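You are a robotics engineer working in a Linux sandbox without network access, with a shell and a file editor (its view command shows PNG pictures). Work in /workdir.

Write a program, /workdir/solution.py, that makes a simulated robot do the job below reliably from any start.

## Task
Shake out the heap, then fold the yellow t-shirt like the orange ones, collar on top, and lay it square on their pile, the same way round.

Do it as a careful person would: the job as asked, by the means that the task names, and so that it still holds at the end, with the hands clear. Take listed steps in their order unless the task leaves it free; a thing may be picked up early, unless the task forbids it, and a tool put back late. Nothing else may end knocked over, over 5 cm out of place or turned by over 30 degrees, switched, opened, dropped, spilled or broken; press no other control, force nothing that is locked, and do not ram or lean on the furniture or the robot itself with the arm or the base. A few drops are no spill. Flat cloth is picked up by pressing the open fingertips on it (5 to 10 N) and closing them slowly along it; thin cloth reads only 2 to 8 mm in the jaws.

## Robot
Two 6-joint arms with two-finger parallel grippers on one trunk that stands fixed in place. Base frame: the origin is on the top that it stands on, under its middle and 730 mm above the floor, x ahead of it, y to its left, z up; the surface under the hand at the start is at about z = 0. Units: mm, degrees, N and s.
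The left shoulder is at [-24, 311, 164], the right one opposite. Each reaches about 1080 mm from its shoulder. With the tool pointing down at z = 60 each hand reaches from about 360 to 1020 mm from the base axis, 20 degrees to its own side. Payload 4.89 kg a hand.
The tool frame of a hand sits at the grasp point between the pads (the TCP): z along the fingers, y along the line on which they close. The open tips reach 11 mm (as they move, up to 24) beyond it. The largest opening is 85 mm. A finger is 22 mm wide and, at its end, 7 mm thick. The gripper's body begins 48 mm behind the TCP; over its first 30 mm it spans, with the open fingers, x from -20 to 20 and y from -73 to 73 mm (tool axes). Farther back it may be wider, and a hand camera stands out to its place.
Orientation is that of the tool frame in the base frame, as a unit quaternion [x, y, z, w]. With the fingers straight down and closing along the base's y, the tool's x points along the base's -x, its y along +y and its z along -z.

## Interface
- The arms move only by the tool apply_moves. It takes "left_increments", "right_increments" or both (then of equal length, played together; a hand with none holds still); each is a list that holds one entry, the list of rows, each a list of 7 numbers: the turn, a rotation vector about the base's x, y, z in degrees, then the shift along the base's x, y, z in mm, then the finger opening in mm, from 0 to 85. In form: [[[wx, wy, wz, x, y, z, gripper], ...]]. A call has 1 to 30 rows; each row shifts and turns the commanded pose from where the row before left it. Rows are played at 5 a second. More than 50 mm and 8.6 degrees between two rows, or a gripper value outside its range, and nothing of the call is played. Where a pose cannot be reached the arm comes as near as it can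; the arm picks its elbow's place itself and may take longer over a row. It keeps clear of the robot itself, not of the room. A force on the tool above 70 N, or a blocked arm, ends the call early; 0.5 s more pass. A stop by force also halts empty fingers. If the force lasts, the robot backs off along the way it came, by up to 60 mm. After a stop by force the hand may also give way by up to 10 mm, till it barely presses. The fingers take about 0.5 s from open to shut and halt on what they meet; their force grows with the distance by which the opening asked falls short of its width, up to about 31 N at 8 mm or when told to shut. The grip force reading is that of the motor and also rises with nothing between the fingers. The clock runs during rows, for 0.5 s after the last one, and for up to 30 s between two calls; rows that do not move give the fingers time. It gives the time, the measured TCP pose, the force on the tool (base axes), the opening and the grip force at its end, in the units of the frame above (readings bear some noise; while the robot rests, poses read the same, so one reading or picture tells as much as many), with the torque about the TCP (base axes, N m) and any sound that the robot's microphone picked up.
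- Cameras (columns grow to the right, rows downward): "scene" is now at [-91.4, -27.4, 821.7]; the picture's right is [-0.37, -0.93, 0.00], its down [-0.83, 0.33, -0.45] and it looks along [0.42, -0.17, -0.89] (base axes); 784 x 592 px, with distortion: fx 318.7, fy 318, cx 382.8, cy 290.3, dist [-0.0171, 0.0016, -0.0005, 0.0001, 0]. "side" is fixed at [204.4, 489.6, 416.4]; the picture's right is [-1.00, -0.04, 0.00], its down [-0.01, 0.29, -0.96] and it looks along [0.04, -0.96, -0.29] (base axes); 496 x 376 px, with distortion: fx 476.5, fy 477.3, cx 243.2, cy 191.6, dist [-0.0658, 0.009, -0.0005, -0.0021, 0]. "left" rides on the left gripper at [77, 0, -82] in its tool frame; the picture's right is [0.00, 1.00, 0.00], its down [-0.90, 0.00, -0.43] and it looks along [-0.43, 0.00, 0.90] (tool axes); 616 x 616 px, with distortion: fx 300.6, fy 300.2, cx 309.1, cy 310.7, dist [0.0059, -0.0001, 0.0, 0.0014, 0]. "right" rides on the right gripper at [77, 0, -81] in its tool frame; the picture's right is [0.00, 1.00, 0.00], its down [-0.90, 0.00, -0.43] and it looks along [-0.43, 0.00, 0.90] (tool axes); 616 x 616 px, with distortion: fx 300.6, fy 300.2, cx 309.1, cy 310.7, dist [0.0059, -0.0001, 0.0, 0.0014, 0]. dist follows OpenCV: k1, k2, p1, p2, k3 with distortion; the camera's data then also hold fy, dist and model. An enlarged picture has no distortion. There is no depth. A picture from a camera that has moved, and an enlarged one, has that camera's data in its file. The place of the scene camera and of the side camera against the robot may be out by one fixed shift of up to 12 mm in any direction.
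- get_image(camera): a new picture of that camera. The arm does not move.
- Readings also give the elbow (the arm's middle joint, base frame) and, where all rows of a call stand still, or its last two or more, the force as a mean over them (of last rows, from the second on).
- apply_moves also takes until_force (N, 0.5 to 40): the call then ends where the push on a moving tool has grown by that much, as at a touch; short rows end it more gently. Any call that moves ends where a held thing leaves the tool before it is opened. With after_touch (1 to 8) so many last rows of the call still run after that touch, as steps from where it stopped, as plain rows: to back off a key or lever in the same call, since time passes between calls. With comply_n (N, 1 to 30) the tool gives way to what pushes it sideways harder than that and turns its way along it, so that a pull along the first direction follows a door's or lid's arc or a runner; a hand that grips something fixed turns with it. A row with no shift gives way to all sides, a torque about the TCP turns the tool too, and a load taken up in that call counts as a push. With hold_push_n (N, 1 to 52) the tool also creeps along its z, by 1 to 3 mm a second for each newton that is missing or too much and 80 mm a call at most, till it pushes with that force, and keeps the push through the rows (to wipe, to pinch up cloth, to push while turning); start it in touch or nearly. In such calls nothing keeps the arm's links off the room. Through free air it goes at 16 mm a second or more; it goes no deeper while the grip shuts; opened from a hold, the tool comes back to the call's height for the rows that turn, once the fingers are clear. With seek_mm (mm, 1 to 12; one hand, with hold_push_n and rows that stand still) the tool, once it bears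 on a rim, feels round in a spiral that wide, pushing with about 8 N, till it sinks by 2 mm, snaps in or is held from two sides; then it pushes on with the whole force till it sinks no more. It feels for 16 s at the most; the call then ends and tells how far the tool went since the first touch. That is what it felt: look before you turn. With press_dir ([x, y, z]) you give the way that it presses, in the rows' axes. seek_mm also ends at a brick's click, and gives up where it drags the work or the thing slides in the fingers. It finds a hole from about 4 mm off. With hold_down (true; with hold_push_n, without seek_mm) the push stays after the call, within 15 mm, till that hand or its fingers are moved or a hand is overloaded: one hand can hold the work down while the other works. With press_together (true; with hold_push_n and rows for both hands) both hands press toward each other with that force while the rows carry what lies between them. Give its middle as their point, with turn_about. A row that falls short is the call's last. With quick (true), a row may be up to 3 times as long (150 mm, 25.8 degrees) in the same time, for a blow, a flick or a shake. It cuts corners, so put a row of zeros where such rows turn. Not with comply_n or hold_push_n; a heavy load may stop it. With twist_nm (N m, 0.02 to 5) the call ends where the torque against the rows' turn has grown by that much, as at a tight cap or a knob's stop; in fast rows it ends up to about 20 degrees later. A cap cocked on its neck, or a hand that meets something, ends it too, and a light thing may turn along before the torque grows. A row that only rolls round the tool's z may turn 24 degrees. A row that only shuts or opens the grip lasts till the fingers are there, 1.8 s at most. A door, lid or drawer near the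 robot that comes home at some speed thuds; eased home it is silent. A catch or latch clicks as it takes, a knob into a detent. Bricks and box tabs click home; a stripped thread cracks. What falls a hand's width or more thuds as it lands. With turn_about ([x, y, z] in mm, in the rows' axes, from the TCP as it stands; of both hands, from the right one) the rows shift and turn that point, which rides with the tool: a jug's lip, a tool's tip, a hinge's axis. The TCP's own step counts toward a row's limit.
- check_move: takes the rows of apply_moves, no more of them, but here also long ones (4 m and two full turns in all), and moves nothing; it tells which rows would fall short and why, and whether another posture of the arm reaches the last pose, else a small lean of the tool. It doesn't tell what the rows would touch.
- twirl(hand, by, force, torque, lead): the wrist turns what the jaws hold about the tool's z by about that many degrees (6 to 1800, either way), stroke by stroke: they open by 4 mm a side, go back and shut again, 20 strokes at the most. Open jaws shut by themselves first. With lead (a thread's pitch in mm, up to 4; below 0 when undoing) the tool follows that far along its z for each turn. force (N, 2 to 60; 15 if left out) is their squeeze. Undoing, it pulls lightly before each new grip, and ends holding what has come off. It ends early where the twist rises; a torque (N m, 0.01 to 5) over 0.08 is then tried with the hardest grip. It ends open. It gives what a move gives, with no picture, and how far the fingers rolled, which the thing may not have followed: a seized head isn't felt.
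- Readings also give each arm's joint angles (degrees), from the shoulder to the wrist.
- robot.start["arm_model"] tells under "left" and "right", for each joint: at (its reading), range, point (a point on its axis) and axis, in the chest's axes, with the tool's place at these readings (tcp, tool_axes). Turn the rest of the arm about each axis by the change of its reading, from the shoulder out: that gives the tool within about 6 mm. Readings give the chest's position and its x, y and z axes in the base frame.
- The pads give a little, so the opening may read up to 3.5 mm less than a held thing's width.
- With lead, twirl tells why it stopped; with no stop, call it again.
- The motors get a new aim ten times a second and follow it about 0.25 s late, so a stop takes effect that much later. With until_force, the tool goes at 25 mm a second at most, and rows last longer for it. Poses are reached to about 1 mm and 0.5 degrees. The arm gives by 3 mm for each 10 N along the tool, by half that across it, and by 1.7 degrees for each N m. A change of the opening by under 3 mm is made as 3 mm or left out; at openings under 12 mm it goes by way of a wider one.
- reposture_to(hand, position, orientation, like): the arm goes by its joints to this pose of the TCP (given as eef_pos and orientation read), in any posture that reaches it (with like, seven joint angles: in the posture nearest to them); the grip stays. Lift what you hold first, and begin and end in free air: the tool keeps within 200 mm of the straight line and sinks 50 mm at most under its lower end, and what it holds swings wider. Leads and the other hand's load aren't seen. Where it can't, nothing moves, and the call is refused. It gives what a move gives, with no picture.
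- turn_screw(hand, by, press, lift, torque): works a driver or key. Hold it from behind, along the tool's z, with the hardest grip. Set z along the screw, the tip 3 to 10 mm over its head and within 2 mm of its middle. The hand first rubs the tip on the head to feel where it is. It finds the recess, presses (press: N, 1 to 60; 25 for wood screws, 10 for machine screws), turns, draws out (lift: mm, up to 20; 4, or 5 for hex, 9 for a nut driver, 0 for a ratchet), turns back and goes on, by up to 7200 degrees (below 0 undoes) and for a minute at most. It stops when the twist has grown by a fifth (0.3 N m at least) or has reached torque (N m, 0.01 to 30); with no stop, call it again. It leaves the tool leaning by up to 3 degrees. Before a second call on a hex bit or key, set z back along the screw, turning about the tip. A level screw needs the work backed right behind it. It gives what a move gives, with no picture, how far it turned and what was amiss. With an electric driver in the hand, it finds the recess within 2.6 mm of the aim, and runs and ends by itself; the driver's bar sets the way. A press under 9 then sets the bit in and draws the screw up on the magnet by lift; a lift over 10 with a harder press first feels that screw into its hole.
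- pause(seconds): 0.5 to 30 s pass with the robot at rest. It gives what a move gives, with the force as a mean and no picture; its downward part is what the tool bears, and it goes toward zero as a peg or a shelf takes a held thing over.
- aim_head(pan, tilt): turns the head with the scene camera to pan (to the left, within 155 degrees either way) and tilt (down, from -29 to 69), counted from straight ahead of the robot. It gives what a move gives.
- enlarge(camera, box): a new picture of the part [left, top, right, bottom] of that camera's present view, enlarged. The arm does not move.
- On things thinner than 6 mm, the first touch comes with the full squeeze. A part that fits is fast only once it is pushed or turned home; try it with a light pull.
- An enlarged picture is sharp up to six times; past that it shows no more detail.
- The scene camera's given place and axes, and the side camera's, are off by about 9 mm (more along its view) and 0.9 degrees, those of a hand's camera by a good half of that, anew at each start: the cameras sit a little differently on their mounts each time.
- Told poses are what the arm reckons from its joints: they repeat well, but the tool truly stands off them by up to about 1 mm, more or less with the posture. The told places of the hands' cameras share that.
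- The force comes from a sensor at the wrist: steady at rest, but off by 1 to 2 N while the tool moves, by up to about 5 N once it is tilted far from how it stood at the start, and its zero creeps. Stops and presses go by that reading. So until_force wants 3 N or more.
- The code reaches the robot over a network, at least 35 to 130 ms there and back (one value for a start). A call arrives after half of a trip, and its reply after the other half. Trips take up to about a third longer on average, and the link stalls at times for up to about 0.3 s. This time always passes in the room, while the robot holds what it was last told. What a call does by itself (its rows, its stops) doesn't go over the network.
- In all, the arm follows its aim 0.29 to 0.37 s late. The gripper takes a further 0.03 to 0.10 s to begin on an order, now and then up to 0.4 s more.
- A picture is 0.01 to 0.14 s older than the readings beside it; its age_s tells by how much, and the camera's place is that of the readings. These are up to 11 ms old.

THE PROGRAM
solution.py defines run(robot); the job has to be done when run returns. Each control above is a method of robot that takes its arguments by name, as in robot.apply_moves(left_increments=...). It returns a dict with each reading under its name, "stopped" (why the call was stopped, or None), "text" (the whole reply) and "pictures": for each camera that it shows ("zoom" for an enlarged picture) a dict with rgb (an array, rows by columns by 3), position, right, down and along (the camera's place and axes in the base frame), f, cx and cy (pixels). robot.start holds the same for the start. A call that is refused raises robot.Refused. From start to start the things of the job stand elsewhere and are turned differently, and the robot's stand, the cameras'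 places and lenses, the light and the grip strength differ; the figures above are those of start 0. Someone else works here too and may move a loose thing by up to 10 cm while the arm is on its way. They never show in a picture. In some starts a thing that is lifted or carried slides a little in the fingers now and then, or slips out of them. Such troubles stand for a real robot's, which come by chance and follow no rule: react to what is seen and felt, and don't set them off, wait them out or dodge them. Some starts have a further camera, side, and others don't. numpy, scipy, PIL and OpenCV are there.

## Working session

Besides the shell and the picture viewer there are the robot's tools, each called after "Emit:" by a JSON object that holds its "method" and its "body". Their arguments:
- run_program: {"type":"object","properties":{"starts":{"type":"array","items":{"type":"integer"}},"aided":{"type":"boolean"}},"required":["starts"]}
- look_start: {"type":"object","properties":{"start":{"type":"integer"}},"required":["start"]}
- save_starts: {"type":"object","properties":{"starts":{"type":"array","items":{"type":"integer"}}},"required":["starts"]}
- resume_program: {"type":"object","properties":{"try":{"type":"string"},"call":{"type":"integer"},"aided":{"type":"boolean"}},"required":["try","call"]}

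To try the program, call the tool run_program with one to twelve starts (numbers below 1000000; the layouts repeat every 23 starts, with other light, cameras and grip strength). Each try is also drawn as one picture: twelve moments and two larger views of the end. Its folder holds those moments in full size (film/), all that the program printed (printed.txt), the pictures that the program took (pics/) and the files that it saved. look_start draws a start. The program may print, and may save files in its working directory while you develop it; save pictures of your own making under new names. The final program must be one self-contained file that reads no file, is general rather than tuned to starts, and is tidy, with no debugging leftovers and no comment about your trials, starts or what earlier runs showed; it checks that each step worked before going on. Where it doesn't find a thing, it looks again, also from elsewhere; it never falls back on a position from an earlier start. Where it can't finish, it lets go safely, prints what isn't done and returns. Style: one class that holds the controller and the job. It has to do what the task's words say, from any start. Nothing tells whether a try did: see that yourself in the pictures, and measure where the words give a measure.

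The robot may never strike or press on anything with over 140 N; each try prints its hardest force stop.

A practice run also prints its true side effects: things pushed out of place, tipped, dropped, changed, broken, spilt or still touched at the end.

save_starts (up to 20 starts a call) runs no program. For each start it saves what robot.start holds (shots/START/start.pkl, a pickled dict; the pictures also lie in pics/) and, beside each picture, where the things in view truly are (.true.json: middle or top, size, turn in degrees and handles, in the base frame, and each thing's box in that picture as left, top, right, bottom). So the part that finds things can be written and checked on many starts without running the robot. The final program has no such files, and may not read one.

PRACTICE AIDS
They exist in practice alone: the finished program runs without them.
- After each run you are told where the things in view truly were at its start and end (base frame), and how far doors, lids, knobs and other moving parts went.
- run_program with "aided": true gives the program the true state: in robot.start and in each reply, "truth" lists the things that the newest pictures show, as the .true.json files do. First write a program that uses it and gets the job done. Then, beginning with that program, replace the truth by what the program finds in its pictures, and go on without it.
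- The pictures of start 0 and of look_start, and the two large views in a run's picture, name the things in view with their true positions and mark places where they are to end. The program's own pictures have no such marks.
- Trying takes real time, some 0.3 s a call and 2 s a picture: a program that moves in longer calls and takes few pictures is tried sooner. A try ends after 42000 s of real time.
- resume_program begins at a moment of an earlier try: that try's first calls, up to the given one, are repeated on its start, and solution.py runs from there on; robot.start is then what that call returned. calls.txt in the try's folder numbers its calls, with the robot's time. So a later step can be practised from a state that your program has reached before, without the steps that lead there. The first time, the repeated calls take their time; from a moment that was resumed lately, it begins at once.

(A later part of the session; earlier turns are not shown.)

```bash
cd /workdir; sed -n 820,1190p solution.py
```

```text
    @staticmethod
    def corner_grasp(tip, out):
        closings = closing_along(*(heading(out) + 90 + skew for skew in (0, -25, 25, -50, 50, 90)))
        return Grasp(tip - INSET * out, closings, out)

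    def choose_tip(self, mask, match):
        """The grasp for the right hand: best a sleeve's tip, then a corner beside a long fold, then any sharp tip."""
        cloth = self.map_xy[self.morph(mask, cv2.MORPH_ERODE, 5)]
        middle = cloth[np.linalg.norm(cloth - cloth.mean(0), axis=1).argmin()]
        end = cloth[np.linalg.norm(cloth - middle, axis=1).argmax()]
        fold = cloth[np.linalg.norm(cloth - end, axis=1).argmax()] - end
        tips = []
        for tip, out, fill in self.find_tips(mask):
            beside = np.linalg.norm(fold) > 430 and abs((tip - end) @ direction(heading(fold) + 90)) > 160
            tips.append((3 * fill - np.linalg.norm(tip - middle) / 400 - beside, tip, out))
        if match and match["score"] > 450:
            sleeves = (self.find_corner(mask, match, "sleeve", side) for side in (-1, 1))
            tips += [(-3 * sure, tip, out) for tip, out, sure in filter(None, sleeves)]
        inner = self.map_xy[self.morph(mask, cv2.MORPH_ERODE, 35)]
        if self.over_pile(middle) and len(inner):       # near a shoulder, but well clear of the pile's own edges
            middle = inner[(inner @ [1, -1]).argmax()]
        options = [(cost, self.corner_grasp(tip, out)) for cost, tip, out in tips
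                   if np.linalg.norm(tip - self.pile[0]) > 200] + [(3.0, Grasp(middle, closing_along(0, 90, 45, 135)))]
        return min(options, key=lambda option: option[0] + 0.3 * self.setbacks * self.chance.random()
                   + self.pinch_poses({"right": option[1]}, 0.0, alone=True)[1] / 4000)[1]

    def shake_and_string_out(self):
        """Shake the shirt in the right hand and draw it out in a line; return its far tip, way out and length."""
        lane, end = self.wall_x - 135, self.wall_y + 120
        route = [stop(z=480 if self.over_pile(self.pose("right")[:2]) else 170),
                 stop((lane - 60, end + 490), 590, speed=550)]
        route += [stop(z=z, speed=700) for z in (590, 480, 480, 590, 590, 480, 480, 590)]
        swing = (625, 585, 250, 3), (625, 585, 250, 2), (485, 390, 650, 2), (0, 30, 450, 1)     # lands at full length
        route += [stop((lane, end + ahead), z, speed=speed, rows=rows) for ahead, z, speed, rows in swing]
        watch = stop((self.wall_x - 230, end + 500), 400, 0, grip=85, speed=600)
        self.move(right=route, left=[self.aside("left")] * (len(route) - 1) + [watch])
        self.check_hold("right")
        mask = self.shirt_mask(self.colours(self.photograph("left"), 6.0))
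        here = self.pose("right")[:2]
        tips = self.find_tips(mask)
        if not tips:
            raise Trouble("no corner of the shirt sticks out")
        tip, out, _ = max(tips, key=lambda found: np.linalg.norm(found[0] - here))
        return tip, out, np.linalg.norm(tip - here)

    def shake_out(self, mask, match):
        """Shake the shirt by one tip after another till it hangs full length, then lay it out by both ends.

        From a sleeve the opposite hem corner hangs lowest, and the other way round.
        """
        grasp = self.choose_tip(mask, match)
        if grasp.place[1] > self.pose("left")[1] - 200:
            self.move(left=[self.aside("left")])
        for enough in (500, 490, 475, 460, 445, 420):
            self.pinch({"right": grasp}, clearance=150.0)
            tip, out, length = self.shake_and_string_out()
            grasp = self.corner_grasp(tip, out)
            if length > enough:
                break
            self.move(right=self.withdrawal("right"), left=[self.aside("left")])
        else:
            raise Trouble("the shirt stays tangled")
        self.pinch({"left": grasp})
        self.spread(min(self.wall_y + 500, self.pile[0][1] - 310), 440, lambda: 1)

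    def spread(self, y, height, choose_way):
        """Shake the shirt between both hands, swing it out and lay it down away from the robot (1) or toward it."""
        near, far = self.work_x()
        span = self.hang(np.array([near + 130, y]), height)
        way = choose_way()
        first, last = (near, far)[::way]
        path = [(first + 130 * way, height, 100, 1)]
        path += [(first + 130 * way, height - dip, 700, 1) for dip in (90, 90, 0, 0)]
        path += [(first, min(height, 530), 700, 2), (first + 10 * way, min(far - near + 10, height - 160), 750, 2),
                 (last - 50 * way, 70, 420, 1), (last, 20, 250, 1)]
        self.carry([Bar(np.array([x, y]), 90.0, span, z, speed, rows) for x, z, speed, rows in path])

    def way_for_face_up(self, guess):
        """The way to lay down a shirt that hangs by one side: away from the robot if the motif's hills face it."""
        picture = self.call("get_image", camera="scene")["pictures"]["scene"]
        right, left = self.pose("right")[:3], self.pose("left")[:3]
        along, down = np.meshgrid(np.arange(0.1, 0.6, 0.01), np.arange(100.0, 340.0, 4.0))
        u, v = self.project(picture, right + along[..., None] * (left - right) - down[..., None] * [0, 0, 1])
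        logs = np.log(cv2.remap(picture["rgb"].astype(np.float32), u, v, cv2.INTER_LINEAR) + 6)
        red, blue = logs[..., 0] - logs[..., 1], logs[..., 1] - logs[..., 2]
        yellow = blue > 0.5
        if yellow.mean() < 0.7:
            return guess
        return 1 if ((red < np.median(red[yellow]) - 0.25) & (blue > 0.1)).mean() > 0.004 else -1

    # ---------------------------------------------------------------- folding

    def fold_plan(self):
        """For each hand, how far from the shirt's middle line it takes hold, and how wide it folds the shirt."""
        width = float(np.clip(self.pile[2][1] + 6, 203, 210))
        return {hand: (wide / 2 - 6, wide) for hand, wide in (("right", width), ("left", width - TAPER))}

    def work_x(self):
        """The nearest and the farthest place where the hands can lay the shirt down."""
        return max(self.wall_x - 420, 205), self.wall_x - 55

    def work_y(self):
        """The middle of a shirt that lies across before the robot, with its hem just clear of the pile."""
        x, y = self.pile[0]
        return max(y - 215 - math.sqrt(185 ** 2 - np.clip(self.work_x()[0] - x, 0, 145) ** 2), self.wall_y + 320)

    def is_cloth(self, mask, points):
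        cols, rows = np.clip(np.rint(self.to_map(points)).astype(int), 0, np.subtract(MAP_SHAPE[::-1], 1)).T
        return mask[rows, cols]

    def edge_point(self, mask, place, out):
        """A place just inside the cloth's edge on the line through a place, going outward; None if no edge is near."""
        points = place + np.outer(np.arange(-40.0, 26.0), out)
        cloth = self.is_cloth(mask, points)
        return points[np.flatnonzero(cloth).max()] - 16 * out if cloth[0] and not cloth[-1] else None

    def collar_tip(self, shirt, axes, side):
        """The collar's tip on one side of a shirt that lies face up; None if no edge is near its place."""
        edge = self.outline(shirt.mask)
        near = edge[np.linalg.norm(edge - shirt.sun - [side * COLLAR, LENGTH - SUN] @ axes, axis=1) < 45]
        return near[(near @ ([0.15 * side, 1] @ axes)).argmax()] if len(near) else None

    def fold_grasps(self, shirt, match, side):
        """Grasps at the hem and the shoulder on a side's fold line and how sure they are, if it lies open, face up."""
        if shirt.sun is None:
            return None
        halves = {hand: line for hand, (line, _) in self.fold_plan().items()}
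        (corner, local), fit = self.refit(match, np.array([side * HEM, 0.0]), (20 * side, -5), (180 * side, 130))
        middle_line = shirt.sun - corner + side * HEM * local[0]
        _, axes = self.frame(shirt.sun, heading(middle_line))
        tip = self.collar_tip(shirt, axes, side)
        if tip is None or (tip - shirt.sun) @ axes[1] < LENGTH - SUN - 26:      # the collar is tucked under
            return None
        shoulder = self.edge_point(shirt.mask, tip + [side * (halves["right"] - COLLAR), -22] @ axes, axes[1])
        hem = self.edge_point(shirt.mask, corner - side * (HEM - halves["left"]) * local[0], -local[1])
        if shoulder is None or hem is None or fit < 0.55 or abs(np.linalg.norm(middle_line) - SUN) > 28:
            return None
        outside = shirt.sun + np.array([[side * 146, 62], [side * 161, 0]]) @ axes
        if axes[1] @ local[1] < 0.97 or abs(axes[0, 0]) < 0.85 or not self.is_cloth(shirt.mask, outside).all():
            return None
        closings = closing_along(*(heading(axes[0]) + skew for skew in (0, -10, 10, -20, 20)))
        return Grasp(hem, closings), Grasp(shoulder, closings), fit + 2.5 + (shoulder - shirt.sun) @ axes[1] / 100

    def side_grasps(self, mask, match, side):
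        """Grasps at the hem corner and the sleeve of one side and how sure they are, if both lie free."""
        corner, sleeve = (self.find_corner(mask, match, kind, side) for kind in ("hem", "sleeve"))
        if corner is None:
            return None
        place = np.array([side * UPPER_SLEEVE, np.interp(UPPER_SLEEVE, *PATTERN[7:3:-1].T)])
        (point, local), fit = self.refit(match, place, (40 * side, 300), (285 * side, 490))
        upper = self.edge_point(mask, point, local[1])
        if fit > 0.56 and upper is not None:
            closings = closing_along(*(heading(local[0]) - 25 * side + skew for skew in (0, -25, 25, -50, 50, 90)))
            return self.corner_grasp(*corner[:2]), Grasp(upper, closings, local[1]), corner[2] + fit
        return sleeve and (self.corner_grasp(*corner[:2]), self.corner_grasp(*sleeve[:2]), corner[2] + sleeve[2])

    def side_hold(self, shirt, match):
        """The best hold of one side of the shirt that the arms can take, if any."""
        best, most = None, 0.0
        for side, on_line in itertools.product((-1, 1), (True, False)):
            found = self.fold_grasps(shirt, match, side) if on_line else self.side_grasps(shirt.mask, match, side)
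            if not found:
                continue
            hem, top, sure = found
            turn = wrap(90 - heading(hem.place - top.place))
            if abs(turn) > 145 or self.over_pile(hem.place) or self.over_pile(top.place):
                continue
            grasps = {"left": hem._replace(turn=turn), "right": top._replace(turn=turn)}
            merit = sure - self.pinch_poses(grasps, 0.0)[1] / 6000
            if merit > most:
                outward = side * direction(heading(match["frame"][1][0]) + turn)
                best, most = Hold(grasps, on_line, 1 if outward[0] > 0 else -1), merit
        return best

    def fold_sides(self, way):
        """Fold both sides under in one sweep.

        Held along one fold line, that side hangs behind the body. Lay down the other sleeve,
        turn back and lay the body over it.
        """
        y, plan = self.work_y(), self.fold_plan()
        line, width = plan["right"]
        crease = self.wall_x - np.clip(self.wall_x - 420, 80, 115) - (width if way > 0 else 0)
        flap = REACH + line - width
        span = self.hang(np.array([crease + way * (flap + 15), y]), REACH + line - PLEAT + 25)
        routes = {}
        for hand in HANDS:
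            body = plan[hand][1] - PLEAT
            path = [(flap + 5, body + flap + 12, 200, 1), (-10, body, 200, 1), (-10, body, 200, 2),
                    (50, body - 35, 200, 1), (body - 43, 62, 200, 1), (body - 2, 14, 150, 1)]
            routes[hand] = [stop((crease + way * ahead, y + SIDE[hand] * span / 2), z, speed=speed, rows=rows)
                            for ahead, z, speed, rows in path]
        self.stage = STRIP
        self.move(**routes)
        self.check_hold(*HANDS)

    def measure(self, shirt, guess):
        """The box round a folded shirt whose collar end points about this way; None unless the collar is on top."""
        if shirt.sun is None:
            return None
        middle, angle, size = self.fit_box(shirt.mask, guess)
        axes = self.frame(middle, angle)[1]
        tips = [self.collar_tip(shirt, axes, side) for side in (-1, 1)]
        if any(tip is None for tip in tips):
            return None
        jutting = np.abs((self.outline(shirt.mask) - middle) @ turned(angle).T).max(0) - size / 2
        return Box(middle, angle, size, jutting, abs((np.mean(tips, 0) - middle) @ axes[0]))

    def is_neat(self, strip):
        """Whether a shirt with its sides folded under is fit for the pile; less is asked after each refolding."""
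        size = [LENGTH - 8, self.fold_plan()["left"][1]]
        faults = np.array([*np.abs(strip.size - size), *strip.jutting, strip.collar])
        return (faults < np.multiply([30, 17, 20, 13, 16], 1 + 0.25 * self.refolds)).all()

    def unfold(self, mask, strip):
        """Take a badly folded shirt by the corners of its far side and spread it out again."""
        edge = self.outline(mask)
        outs = {hand: direction(strip.angle + 90 + 45 * SIDE[hand]) for hand in HANDS}
        self.refolds += 1
        self.pinch({hand: self.corner_grasp(edge[(edge @ out).argmax()], out) for hand, out in outs.items()})
        self.spread(self.work_y(), 480, lambda: 1)

    # ---------------------------------------------------------------- stacking

    def way_to_pile(self, waist, line, span, length):
        """The bars that lift the shirt by its waist, turn it and lay it on the pile from the collar end."""
        middle, angle, _ = self.pile
        ahead, drop, inward = direction(angle), length / 2 - WAIST_PLEAT, 5.0
        end = middle - (length / 4 - WAIST_PLEAT + 2) * ahead
        first, top = end + (drop + 55) * ahead, PILE_TOP + drop + 30
        path = [Bar(waist, line, span, 50, 200), Bar(waist, line, span, drop + 15, 260, inward=inward)]
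        turn = wrap(angle + 90 - line)
        path += [Bar(waist + part * (first - waist), line + part * turn, span, top, 260, inward=inward)
                 for part in (0.25, 0.5, 0.75, 1.0)]
        return path + [Bar(first, angle + 90, span, top - 18, rows=4, inward=inward),
                       Bar(end + 140 * ahead, angle + 90, span, PILE_TOP + 125, 200, inward=inward),
                       Bar(end + 50 * ahead, angle + 90, span, PILE_TOP + 66, 200, inward=inward / 2, forward=15),
                       Bar(end, angle + 90, span, PILE_TOP + 20, 130, forward=15)]

    def waist_grasps(self, path):
        """Grasps square to the shirt at the first bar, tilted so that the arms have room all the way as they are."""
        path = [path[0]._replace(z=5)] + path
        line, tilts, poses = path[0].line, np.arange(-15, 31, 5), {}
        for hand in HANDS:      # the cameras point away from each other
            poses[hand] = np.array([self.follow(hand, path, line, line - 90 - 90 * SIDE[hand], tilt) for tilt in tilts])
        left, right = np.broadcast_arrays(poses["left"][:, None], poses["right"])
        costs, gaps = np.stack([self.crowding("left", left, right), self.crowding("right", right, left)], 1)
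        costs = costs.sum(0) @ ([3.0] + [0.1 if bar.forward else 1.0 for bar in path[1:]])
        costs += 0.5 * np.add.outer(tilts ** 2, tilts ** 2) + 1e5 * (gaps[..., 0].min(0) < -2)
        picks = np.unravel_index(costs.argmin(), costs.shape)
        return {h: Grasp(poses[h][pick, 0, :2], [poses[h][pick, 0, 3]], tilts=[tilts[pick]])
                for h, pick in zip(HANDS, picks)}

    def stack(self, strip):
        """Lift the shirt by its waist, so that it hangs in two halves, and lay it on the pile, collar up."""
        self.search(self.keep_pile, "left", "right")
        waist, (length, width) = strip.middle + 3 * direction(strip.angle), strip.size
        span = max(width - 2 * WAIST_INSET, 100.0)
        grasps = self.waist_grasps(self.way_to_pile(waist, strip.angle + 90, span, length))
        self.pinch(grasps, 3.0, 2 * WAIST_PLEAT + 4, push=9.0)
        self.stage = LOOSE
        waist, line, span = self.hand_line()
        path, tilts = self.way_to_pile(waist, line, span + 3, length), {h: grasps[h].tilts[0] for h in HANDS}
        self.carry(path[:-3], tilts)
        self.carry(path[-3:], tilts)
        self.stage = PACKET

    def check_pile(self):
        """Look at the shirt on the pile from above; raise what is wrong with it."""
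        def finder(picture):
            return self.find_shirt(picture, PACKET), self.colours(picture, PILE_TOP)["orange"]

        self.go_and_look()
        middle, angle, size = self.pile
        shirt, orange = self.search(finder, "left")
        body = self.largest(self.morph(shirt.mask, cv2.MORPH_OPEN, 11))     # without the shirt's gleam on the arm
        shirt = shirt._replace(mask=self.largest(shirt.mask & self.morph(body, cv2.MORPH_DILATE, 7)))
        local = (self.outline(shirt.mask) - middle) @ turned(angle).T
        beyond = np.stack([-local.min(0), local.max(0)]) - size / 2 - PILE_RIM
        uncovered = self.morph(orange & ~self.morph(body, cv2.MORPH_DILATE, 27), cv2.MORPH_OPEN, 5)
        box = self.measure(shirt, angle)
        if max(np.abs(beyond).max(), np.abs(beyond.sum(0)).max()) > 23 or uncovered.sum() > 250:
            raise Trouble("the shirt does not lie square on the pile")
        if box is None or box.collar > 22 or (box.jutting > [18, 16]).any():
            raise Trouble("the shirt on the pile is not folded neatly")

    # ---------------------------------------------------------------- the job

    def set_down(self):
        """Bring whatever the hands still hold down to the table."""
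        held = [h for h in HANDS if self.holds(h) and self.pose(h)[2] > 120]
        if len(held) == 2:
            middle, line, span = self.hand_line()
            place = np.array([self.wall_x - 130, self.wall_y + 410])
            self.carry([Bar(middle, line, span - 10, 350), Bar(place - [130, 0], 90.0, span - 10, 350),
                        Bar(place, 90.0, span - 10, 30)])
        elif held:
            hand, other = held[0], OTHER[held[0]]
            self.move(**{other: self.withdrawal(other) + [self.aside(other)]})
            self.move(**{hand: [stop(z=520), stop((self.wall_x - 170, self.wall_y + 620)),
                                stop((self.wall_x - 150, self.wall_y + 380), 40)]})

    def next_step(self):
        """Look at the shirt and do what it needs next; tell whether it has been laid on the pile."""
        self.go_and_look()
        if self.stage == LOOSE:
            with contextlib.suppress(Trouble):
                self.keep_pile(self.photograph("left"))
        shirt = self.search(lambda picture: self.find_shirt(picture, self.stage), "right", "left")
        self.repeats += 1
        strip = self.measure(shirt, -90.0) if self.stage == STRIP and self.repeats < 3 else None
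        if strip and self.is_neat(strip):
            self.stack(strip)
            return True
        self.stage = LOOSE
        if strip and strip.size[0] > 400:
            self.unfold(shirt.mask, strip)
            return False
        match = self.match_pattern(shirt)
        hold = self.side_hold(shirt, match) if match and match["score"] > 380 and self.repeats < 5 else None
        if hold is None:
            self.repeats = 0
            self.shake_out(shirt.mask, match)
            return False
        origin, axes = match["frame"]
        face_up = (np.linalg.norm(self.map_xy[shirt.motif] - origin - 325 * axes[1], axis=1) < 90).sum() > 25
        self.pinch(hold.grasps)
        if hold.on_line:
            self.fold_sides(hold.way)
            self.repeats = 0
        else:
            self.spread(self.work_y(), 560, lambda: self.way_for_face_up(hold.way if face_up else -hold.way))
        return False

    def work(self):
        """Do the job; tell what is not done, if anything."""
        undone = "the time has run out"
        while self.state["clock"] < TIME_LIMIT and self.setbacks < MOST_SETBACKS:
            stacked = False
            try:
                if self.pile is None:
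                    self.survey()
                stacked = self.next_step()
                if stacked:
                    self.check_pile()
                    return None
            except Trouble as trouble:
                undone = str(trouble)
                self.setbacks += 1
                if stacked and self.state["clock"] > REDO_LIMIT:
                    break
                print(f"Going on from a fresh look: {trouble}.")
                with contextlib.suppress(Trouble):
                    self.set_down()
        return undone

    def run(self):
        """Do the job; if it is not done in the end, let go, take the hands clear and say so."""
        undone = self.work()
        if undone:
            if self.pile:
                with contextlib.suppress(Trouble):
                    self.go_and_look()
            print(f"Not done: the yellow t-shirt does not lie neatly folded on the pile ({undone}).")


def run(robot):
    ShirtFolder(robot).run()
```

View /workdir/runs/022_start12033/film.png

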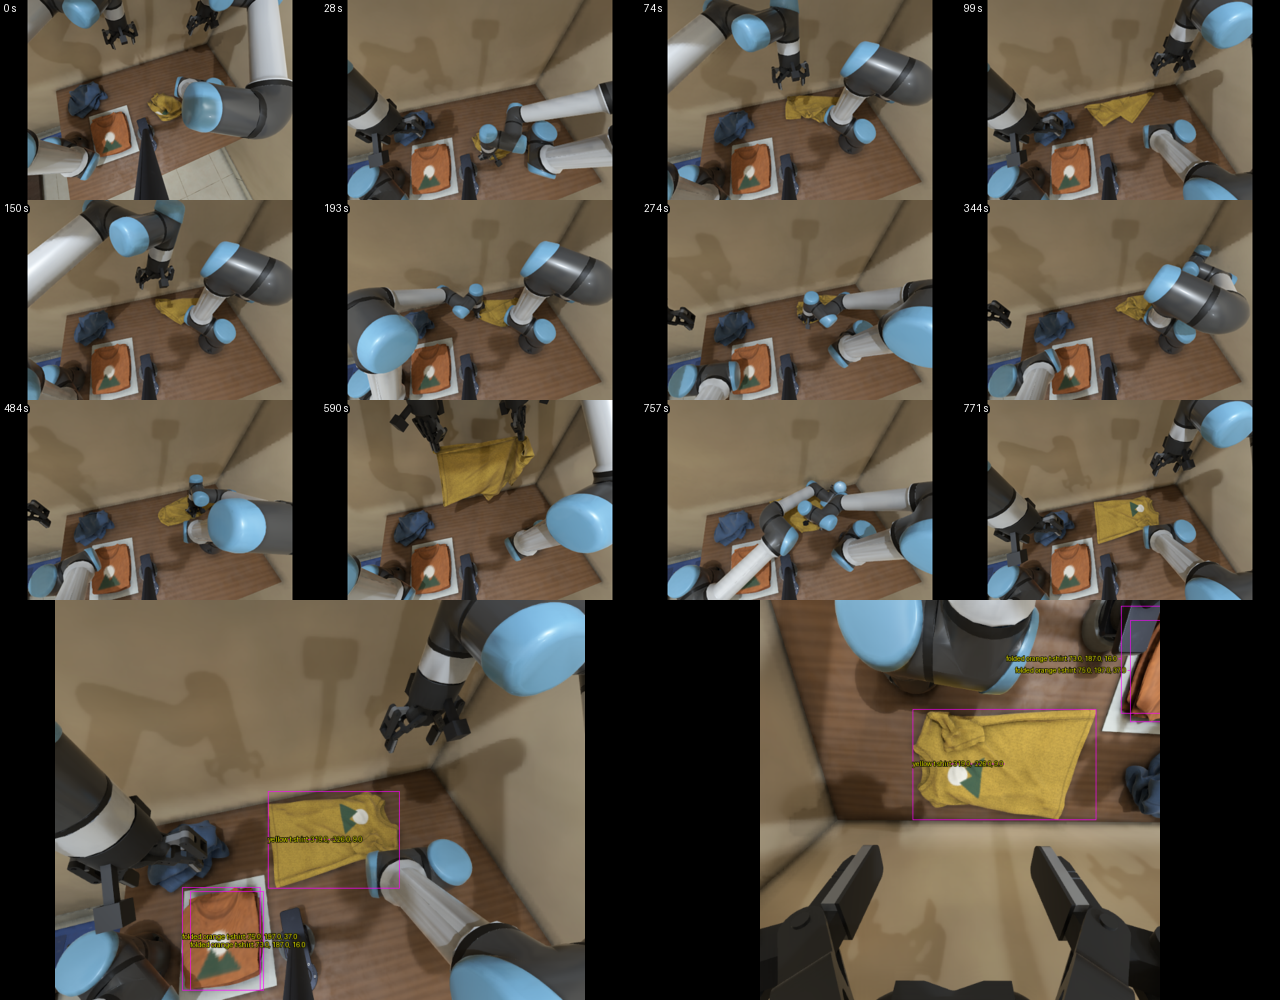

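View /workdir/runs/022_start2050/film.png

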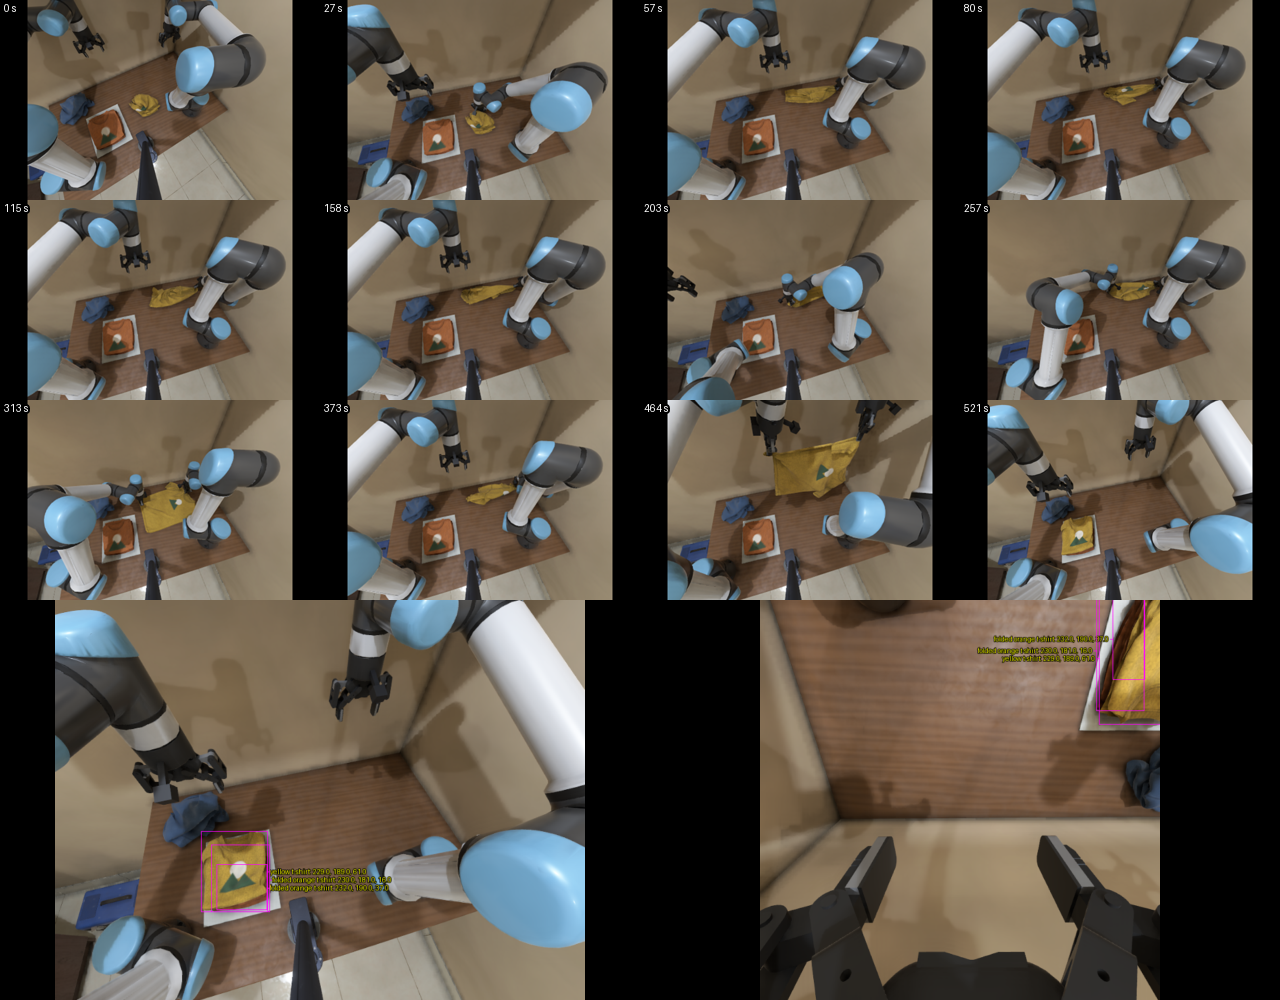

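View /workdir/runs/022_start5071/film.png

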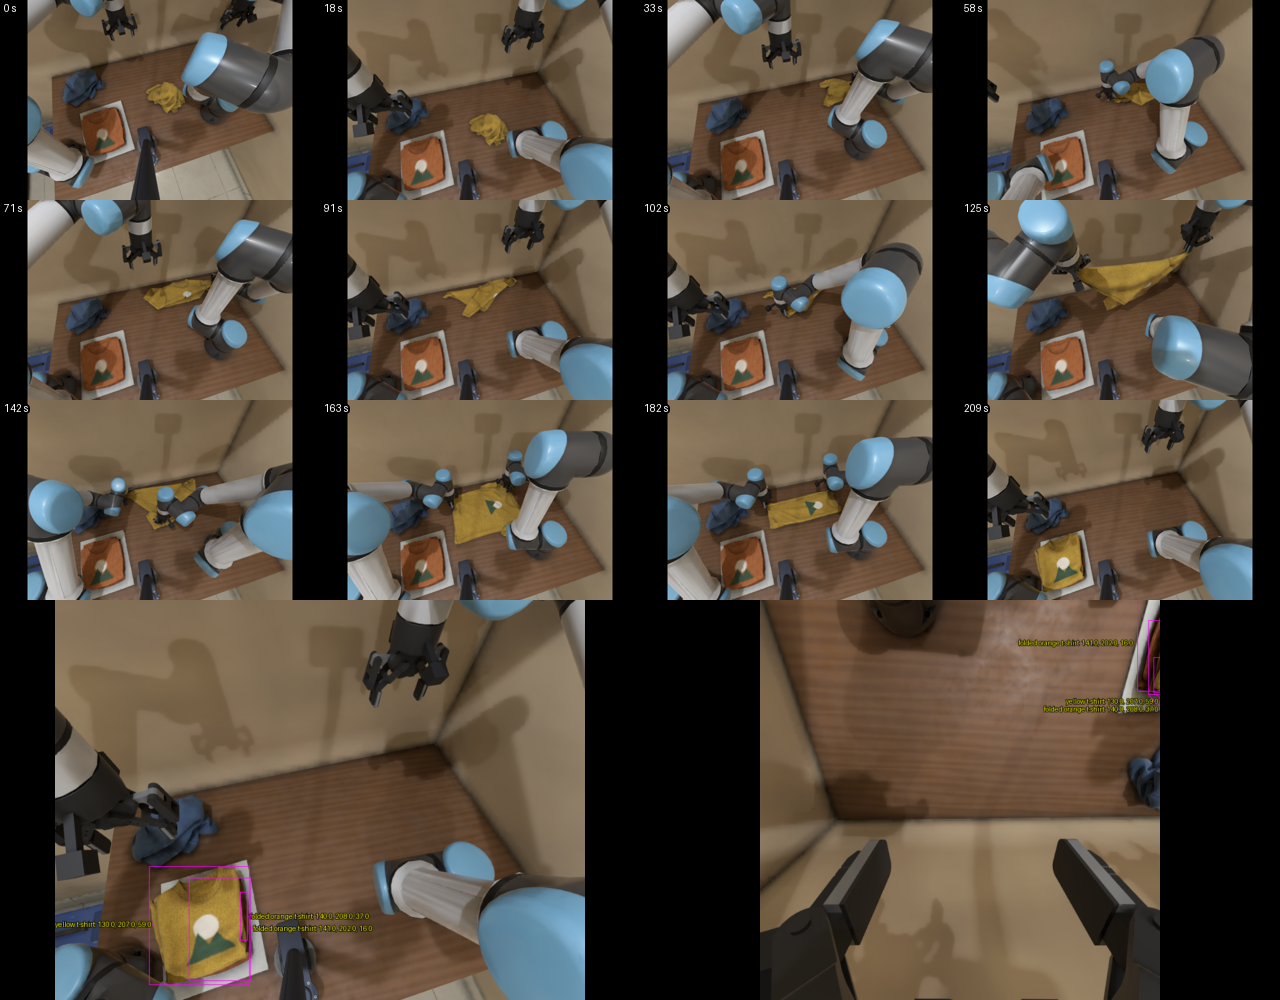

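```bash
cd /workdir; for d in runs/022_*; do echo == $d; cat $d/printed.txt | head -20; tail -1 $d/calls.txt | cut -c1-200; done
```

```text
== runs/022_start10026
84 203.9 s get_image
== runs/022_start1013
113 321.4 s get_image
== runs/022_start11085
98 234.0 s get_image
== runs/022_start12033
Not done: the yellow t-shirt does not lie neatly folded on the pile (the time has run out).
270 771.1 s apply_moves
== runs/022_start2050
Going on from a fresh look: the shirt does not lie square on the pile.
Not done: the yellow t-shirt does not lie neatly folded on the pile (the shirt on the pile is not folded neatly).
180 520.5 s apply_moves
== runs/022_start3111
Going on from a fresh look: the shirt on the pile is not folded neatly.
132 334.9 s get_image
== runs/022_start4147
67 164.0 s get_image
== runs/022_start5071
81 208.9 s get_image
== runs/022_start6085
128 323.7 s get_image
== runs/022_start7006
85 231.9 s get_image
== runs/022_start8066
61 144.2 s get_image
== runs/022_start9012
79 207.2 s get_image
```

```bash
cd /workdir; cat > tmp/endcrop.py <<'E'
import sys,glob,numpy as np,cv2
from PIL import Image,ImageDraw
run=sys.argv[1]; starts=sys.argv[2:]
tiles=[]
for s in starts:
    im=np.array(Image.open(f'runs/{run}_start{s}/film.png').convert('RGB'))
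    sub=im[600:1000,55:585]
    f=sub.astype(float)+6
    red=np.log(f[...,0]/f[...,1]); blue=np.log(f[...,1]/f[...,2])
    y=((blue-1.5*red)>0.35)&(blue>0.55)
    y=cv2.morphologyEx(y.astype(np.uint8),cv2.MORPH_OPEN,np.ones((7,7)))
    n,l,st,c=cv2.connectedComponentsWithStats(y)
    k=1+np.argmax(st[1:,4]); cx,cy=c[k]
    crop=cv2.getRectSubPix(sub,(150,150),(float(cx),float(cy)))
    t=Image.fromarray(crop).resize((450,450),Image.LANCZOS); ImageDraw.Draw(t).text((4,4),s,fill=(255,255,255)); tiles.append(np.array(t))
while len(tiles)%4: tiles.append(np.zeros_like(tiles[0]))
Image.fromarray(np.vstack([np.hstack(tiles[i:i+4]) for i in range(0,len(tiles),4)])).save('tmp/ends.png')
E
python3 tmp/endcrop.py 022 1013 2050 3111 4147 5071 6085 7006 8066 9012 10026 11085 12033
```

```text
(no output)
```

View /workdir/tmp/ends.png

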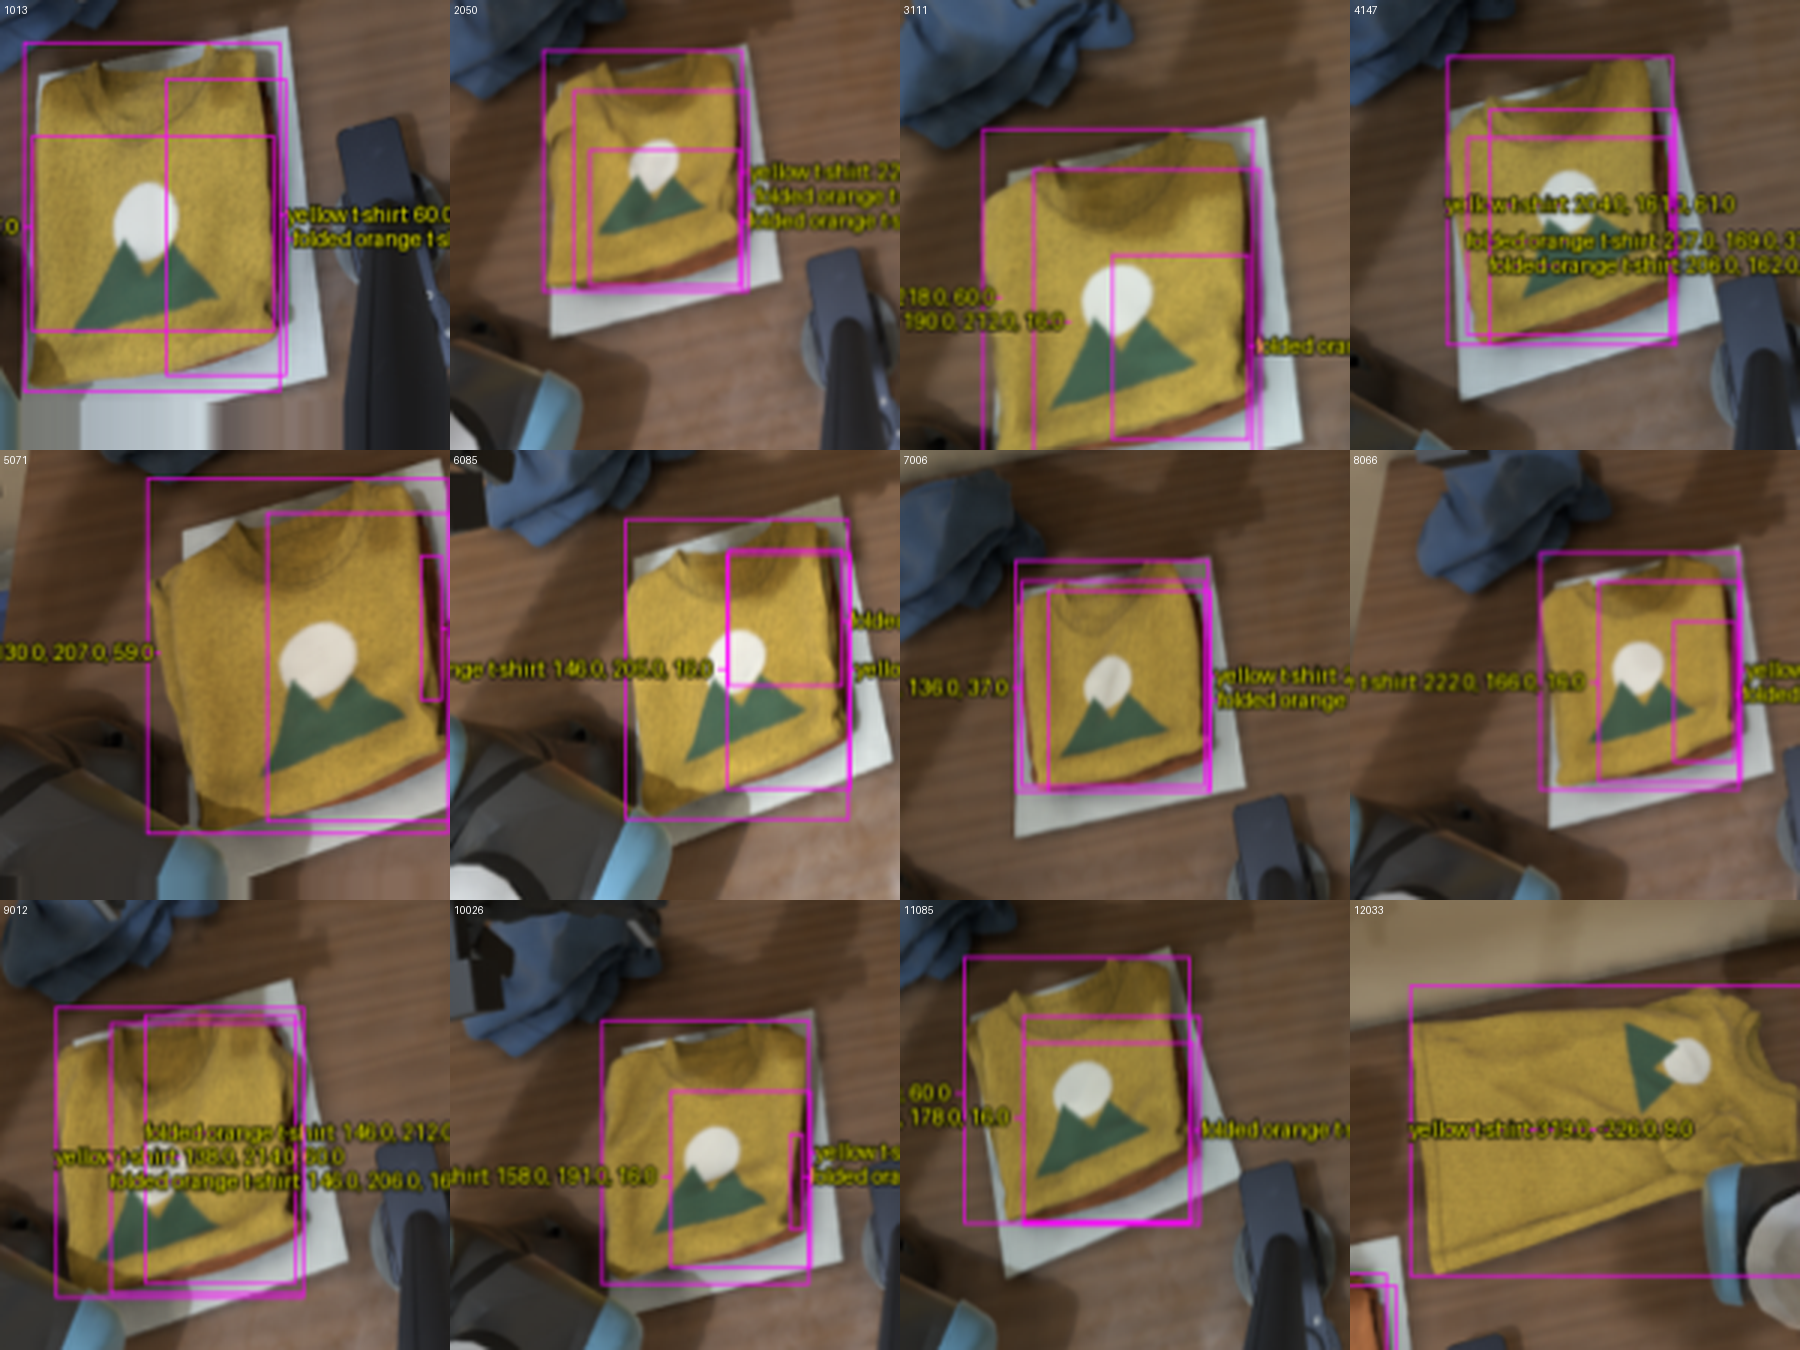

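```bash
cd /workdir; ls runs/021_start27 runs/019_start4; cat runs/021_start27/log.txt | cut -c1-220 | head -120
```

```text
runs/019_start4:
calls.txt
film.png
log.txt
plans.json
printed.txt
solution.py

runs/021_start27:
calls.txt
film.png
log.txt
plans.json
printed.txt
solution.py
#1 t=1.4 real=5 aim_head [] {'pan': -15, 'tilt': 55}  
#2 t=3.7 real=8 apply_moves [3] {}  
      left [147, 132, 431, 0, 0, 0] F [0.1, -0.4, 0.2] gap 85.0
      right [241, -307, 450, 0, 0, 0] F [-0.3, -0.1, 0.1] gap 85.0
#3 t=None real=2 get_image [] {'camera': 'left'}  
   truth [{"name":"yellow t-shirt","centre":[113.0,-169.0,35.0],"corners":[[28.0,-131.0,10.0],[45.0,-277.0,4.0],[213.0,-197.0,6.0],[179.0,-71.0,10.0]],"top_z":128.0,"own_corners":[[109.0,-250.0,2.0],[90.0,-174.0,1.0],[21
pile [74.26, 199.9] -1.1 [217.4, 199.89]
#4 t=None real=2 get_image [] {'camera': 'right'}  
   truth [{"name":"yellow t-shirt","centre":[113.0,-169.0,35.0],"corners":[[28.0,-131.0,10.0],[45.0,-277.0,4.0],[213.0,-197.0,6.0],[179.0,-71.0,10.0]],"top_z":128.0,"own_corners":[[109.0,-250.0,2.0],[90.0,-174.0,1.0],[21
sun 0.0
#5 t=7.2 real=11 apply_moves [7] {}  
      left [25, 158, 440, -139, 0, 0] F [-0.2, -0.1, 0.0] gap 85.0
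      right [261, -457, 430, 0, -10, 0] F [-0.1, -0.1, 0.6] gap 85.0
#6 t=None real=3 get_image [] {'camera': 'left'}  
   truth [{"name":"yellow t-shirt","centre":[113.0,-169.0,35.0],"corners":[[28.0,-131.0,10.0],[45.0,-277.0,4.0],[213.0,-197.0,6.0],[179.0,-71.0,10.0]],"top_z":128.0,"own_corners":[[109.0,-250.0,2.0],[90.0,-174.0,1.0],[21
#7 t=9.8 real=9 apply_moves [9] {}  
      left [123, 243, 440, 41, 0, 0] F [-0.5, -0.6, -0.7] gap 85.0
      right [261, -458, 430, 0, -10, 0] F [0.2, -0.4, 0.4] gap 85.0
#8 t=None real=2 get_image [] {'camera': 'left'}  
   truth [{"name":"yellow t-shirt","centre":[113.0,-169.0,35.0],"corners":[[28.0,-131.0,10.0],[45.0,-277.0,4.0],[213.0,-197.0,6.0],[179.0,-71.0,10.0]],"top_z":128.0,"own_corners":[[109.0,-250.0,2.0],[90.0,-174.0,1.0],[21
camera left [0.0, 0.0]
#9 t=11.4 real=6 apply_moves [3] {}  
      left [160, 322, 429, 0, -10, 0] F [0.2, -0.1, 0.2] gap 85.0
      right [178, -196, 440, -43, -1, -1] F [0.0, -0.4, 0.6] gap 85.0
#10 t=None real=2 get_image [] {'camera': 'right'}  
   truth [{"name":"yellow t-shirt","centre":[113.0,-169.0,35.0],"corners":[[28.0,-131.0,10.0],[45.0,-277.0,4.0],[213.0,-197.0,6.0],[179.0,-71.0,10.0]],"top_z":128.0,"own_corners":[[109.0,-250.0,2.0],[90.0,-174.0,1.0],[21
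#11 t=14.1 real=9 apply_moves [9] {}  
      left [161, 323, 430, 0, -10, 0] F [0.2, -0.6, 0.2] gap 85.0
      right [85, -106, 440, 136, 0, -1] F [0.1, -0.3, 0.7] gap 85.0
#12 t=None real=3 get_image [] {'camera': 'right'}  
   truth [{"name":"yellow t-shirt","centre":[113.0,-169.0,35.0],"corners":[[28.0,-131.0,10.0],[45.0,-277.0,4.0],[213.0,-197.0,6.0],[179.0,-71.0,10.0]],"top_z":128.0,"own_corners":[[109.0,-250.0,2.0],[90.0,-174.0,1.0],[21
camera right [-0.83, -4.93]
#13 t=16.5 real=8 apply_moves [7] {}  
      left [104, 165, 430, 0, 0, 0] F [0.0, -0.1, 0.0] gap 85.0
      right [241, -308, 451, 0, 0, 0] F [-0.8, 0.4, 0.1] gap 85.0
#14 t=None real=2 get_image [] {'camera': 'left'}  
   truth [{"name":"yellow t-shirt","centre":[113.0,-169.0,35.0],"corners":[[28.0,-131.0,10.0],[45.0,-277.0,4.0],[213.0,-197.0,6.0],[179.0,-71.0,10.0]],"top_z":128.0,"own_corners":[[109.0,-250.0,2.0],[90.0,-174.0,1.0],[21
pile [72.01, 201.21] -2.34 [218.5, 197.38]
#15 t=None real=2 get_image [] {'camera': 'right'}  
   truth [{"name":"yellow t-shirt","centre":[113.0,-169.0,35.0],"corners":[[28.0,-131.0,10.0],[45.0,-277.0,4.0],[213.0,-197.0,6.0],[179.0,-71.0,10.0]],"top_z":128.0,"own_corners":[[109.0,-250.0,2.0],[90.0,-174.0,1.0],[21
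sun 0.0
match 206 [341.0, -467.0] 150.6
== shake_out 16.5
pinch {'right': [139.0, -213.0]}
#16 t=19.5 real=240 apply_moves [7] {}  
      right [138, -212, 12, 75, -6, -19] F [-4.6, -1.4, 21.2] gap 43.0
#17 t=23.0 real=595 apply_moves [8] {'hold_push_n': 7.0}  
      right [141, -209, 16, 75, -5, -19] F [-0.4, -0.9, 9.1] gap 10.8
#18 t=24.2 real=187 apply_moves [2] {}  
      right [140, -210, 25, 74, -5, -19] F [0.0, -0.3, 0.0] gap 7.3
#19 t=31.6 real=618 apply_moves [29] {}  
      left [260, -87, 399, 0, -10, 10] F [0.7, -1.6, 0.4] gap 85.0
      right [356, -587, 30, 75, 0, -7] F [-0.2, 0.7, 0.8] gap 6.6
#20 t=None real=7 get_image [] {'camera': 'left'}  
   truth [{"name":"yellow t-shirt","centre":[341.0,-473.0,22.0],"corners":[[263.0,-290.0,13.0],[337.0,-610.0,27.0],[440.0,-551.0,22.0],[376.0,-321.0,11.0]],"top_z":83.0,"own_corners":[[369.0,-496.0,14.0],[389.0,-440.0,9.
trailing [262.0, -278.0] [-0.44, 0.9] 323.41
#21 t=33.8 real=155 apply_moves [6] {}  
      left [162, 323, 431, 0, -10, 0] F [-0.1, -0.6, 0.2] gap 85.0
      right [356, -584, 140, 74, 0, -10] F [-0.1, 0.0, -0.1] gap 34.3
pinch {'right': [270.0, -294.0]}
#22 t=36.9 real=61 apply_moves [12] {}  
      right [272, -299, 6, -89, 0, -20] F [-0.1, -0.5, 0.1] gap 40.2
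#23 t=40.0 real=166 apply_moves [8] {'hold_push_n': 7.0}  
      right [273, -300, 4, -89, 1, -20] F [0.7, 0.0, 9.3] gap 10.8
#24 t=45.8 real=253 apply_moves [2] {}  
      right [272, -301, 13, -89, 1, -20] F [-0.1, -0.3, -0.4] gap 3.5
#25 t=53.0 real=235 apply_moves [29] {}  
      left [261, -89, 399, 0, -10, 10] F [0.3, -1.1, 0.2] gap 85.0
      right [355, -588, 31, -89, 0, 0] F [-0.2, 0.5, 0.4] gap 3.5
#26 t=None real=4 get_image [] {'camera': 'left'}  
   truth [{"name":"yellow t-shirt","centre":[361.0,-305.0,15.0],"corners":[[338.0,-584.0,18.0],[355.0,-597.0,32.0],[460.0,-107.0,7.0],[290.0,-61.0,22.0]],"top_z":48.0,"own_corners":[[301.0,-58.0,2.0],[374.0,-304.0,2.0],[
trailing [294.0, -56.0] [-0.19, 0.98] 535.56
pinch {'left': [297.0, -74.0]}
#27 t=55.0 real=65 apply_moves [6] {}  
      left [298, -72, 2, -79, 0, 0] F [-0.3, -0.9, 0.1] gap 40.9
#28 t=58.0 real=163 apply_moves [8] {'hold_push_n': 7.0}  
      left [298, -73, 0, -79, 0, 0] F [0.4, 0.8, 7.7] gap 9.1
#29 t=59.3 real=88 apply_moves [2] {}  
      left [298, -73, 9, -79, 0, 0] F [0.2, -1.1, -0.2] gap 5.2
== spread 59.3
#30 t=61.0 real=114 apply_moves [5] {}  
      left [335, 44, 440, -85, 0, 0] F [0.2, -0.8, -0.8] gap 5.2
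      right [336, -459, 440, -95, 0, 0] F [-0.1, 0.4, 0.0] gap 3.5
#31 t=65.7 real=256 apply_moves [20] {'until_force': 3.5}  
      left [335, 92, 440, -85, 0, 0] F [-0.1, -3.2, -0.4] gap 5.2
      right [336, -506, 440, -95, 0, 0] F [-0.3, 2.9, 0.3] gap 3.5
span 585.56
#32 t=None real=5 get_image [] {'camera': 'scene'}  
   truth [{"name":"yellow t-shirt","centre":[340.0,-194.0,359.0],"corners":[[333.0,102.0,446.0],[336.0,-512.0,453.0],[336.0,-512.0,453.0],[335.0,103.0,456.0]],"top_z":470.0,"own_corners":[[335.0,102.0,446.0],[334.0,-158.
#33 t=69.3 real=204 apply_moves [14] {}  
      left [436, 86, 21, -86, 28, 0] F [-0.9, -1.3, -1.3] gap 4.9
      right [435, -501, 20, -95, 20, 20] F [-0.7, 1.4, 1.1] gap 3.5
#34 t=72.9 real=76 apply_moves [9] {}  
      left [103, 166, 430, 0, 0, 0] F [0.0, -0.9, -0.3] gap 85.0
      right [241, -308, 450, 0, 0, 0] F [-0.3, -0.4, 0.4] gap 85.0
#35 t=None real=3 get_image [] {'camera': 'left'}  
   truth [{"name":"yellow t-shirt","centre":[366.0,-196.0,7.0],"corners":[[175.0,-69.0,13.0],[266.0,-376.0,2.0],[449.0,-474.0,17.0],[441.0,92.0,3.0]],"top_z":28.0,"own_corners":[[441.0,92.0,3.0],[256.0,-166.0,12.0],[430.
pile [72.8, 199.87] -2.56 [218.79, 196.07]
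#36 t=None real=2 get_image [] {'camera': 'right'}  
   truth [{"name":"yellow t-shirt","centre":[366.0,-196.0,7.0],"corners":[[175.0,-69.0,13.0],[266.0,-376.0,2.0],[449.0,-474.0,17.0],[441.0,92.0,3.0]],"top_z":28.0,"own_corners":[[441.0,92.0,3.0],[256.0,-166.0,12.0],[430.
sun 0.0
match 471 [606.0, 46.0] -127.4
side 1 [431.0, 78.0] [209.0, -154.0] False 1.16 1.07 43.81
hold (False, -1) False
pinch {'left': [431.0, 78.0], 'right': [209.0, -154.0]}
#37 t=75.1 real=30 apply_moves [6] {}  
      left [430, 69, 6, 32, 9, 5] F [-0.8, 0.3, 4.1] gap 40.9
      right [212, -149, 2, 28, 0, 0] F [-0.2, -0.2, 1.4] gap 39.9
#38 t=78.0 real=185 apply_moves [8] {'hold_push_n': 7.0}  
      left [431, 67, 7, 32, 9, 5] F [0.6, -1.5, 6.4] gap 8.8
      right [213, -149, 3, 28, 1, 0] F [1.5, 0.5, 7.1] gap 9.1
#39 t=79.5 real=110 apply_moves [2] {}  
      left [430, 68, 15, 33, 9, 5] F [-0.3, -0.4, 0.4] gap 3.8
      right [212, -149, 12, 28, 0, 0] F [-0.4, -0.2, 0.0] gap 3.5
== spread 79.5
#40 t=83.1 real=219 apply_moves [7] {}  
      left [334, 3, 561, 77, 10, 0] F [-0.3, -0.3, -0.6] gap 3.5
      right [335, -291, 560, 73, 0, 0] F [-0.5, 0.6, -0.4] gap 3.5
#41 t=85.9 real=141 apply_moves [20] {'until_force': 3.5} STOP stopped in row 11 (left hand): the force on the tool changed by as much as was asked; the commanded pose now lies on the row's line, as far along as the tool
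      left [334, 49, 560, 77, 10, 0] F [0.2, -2.9, -0.7] gap 3.5
```

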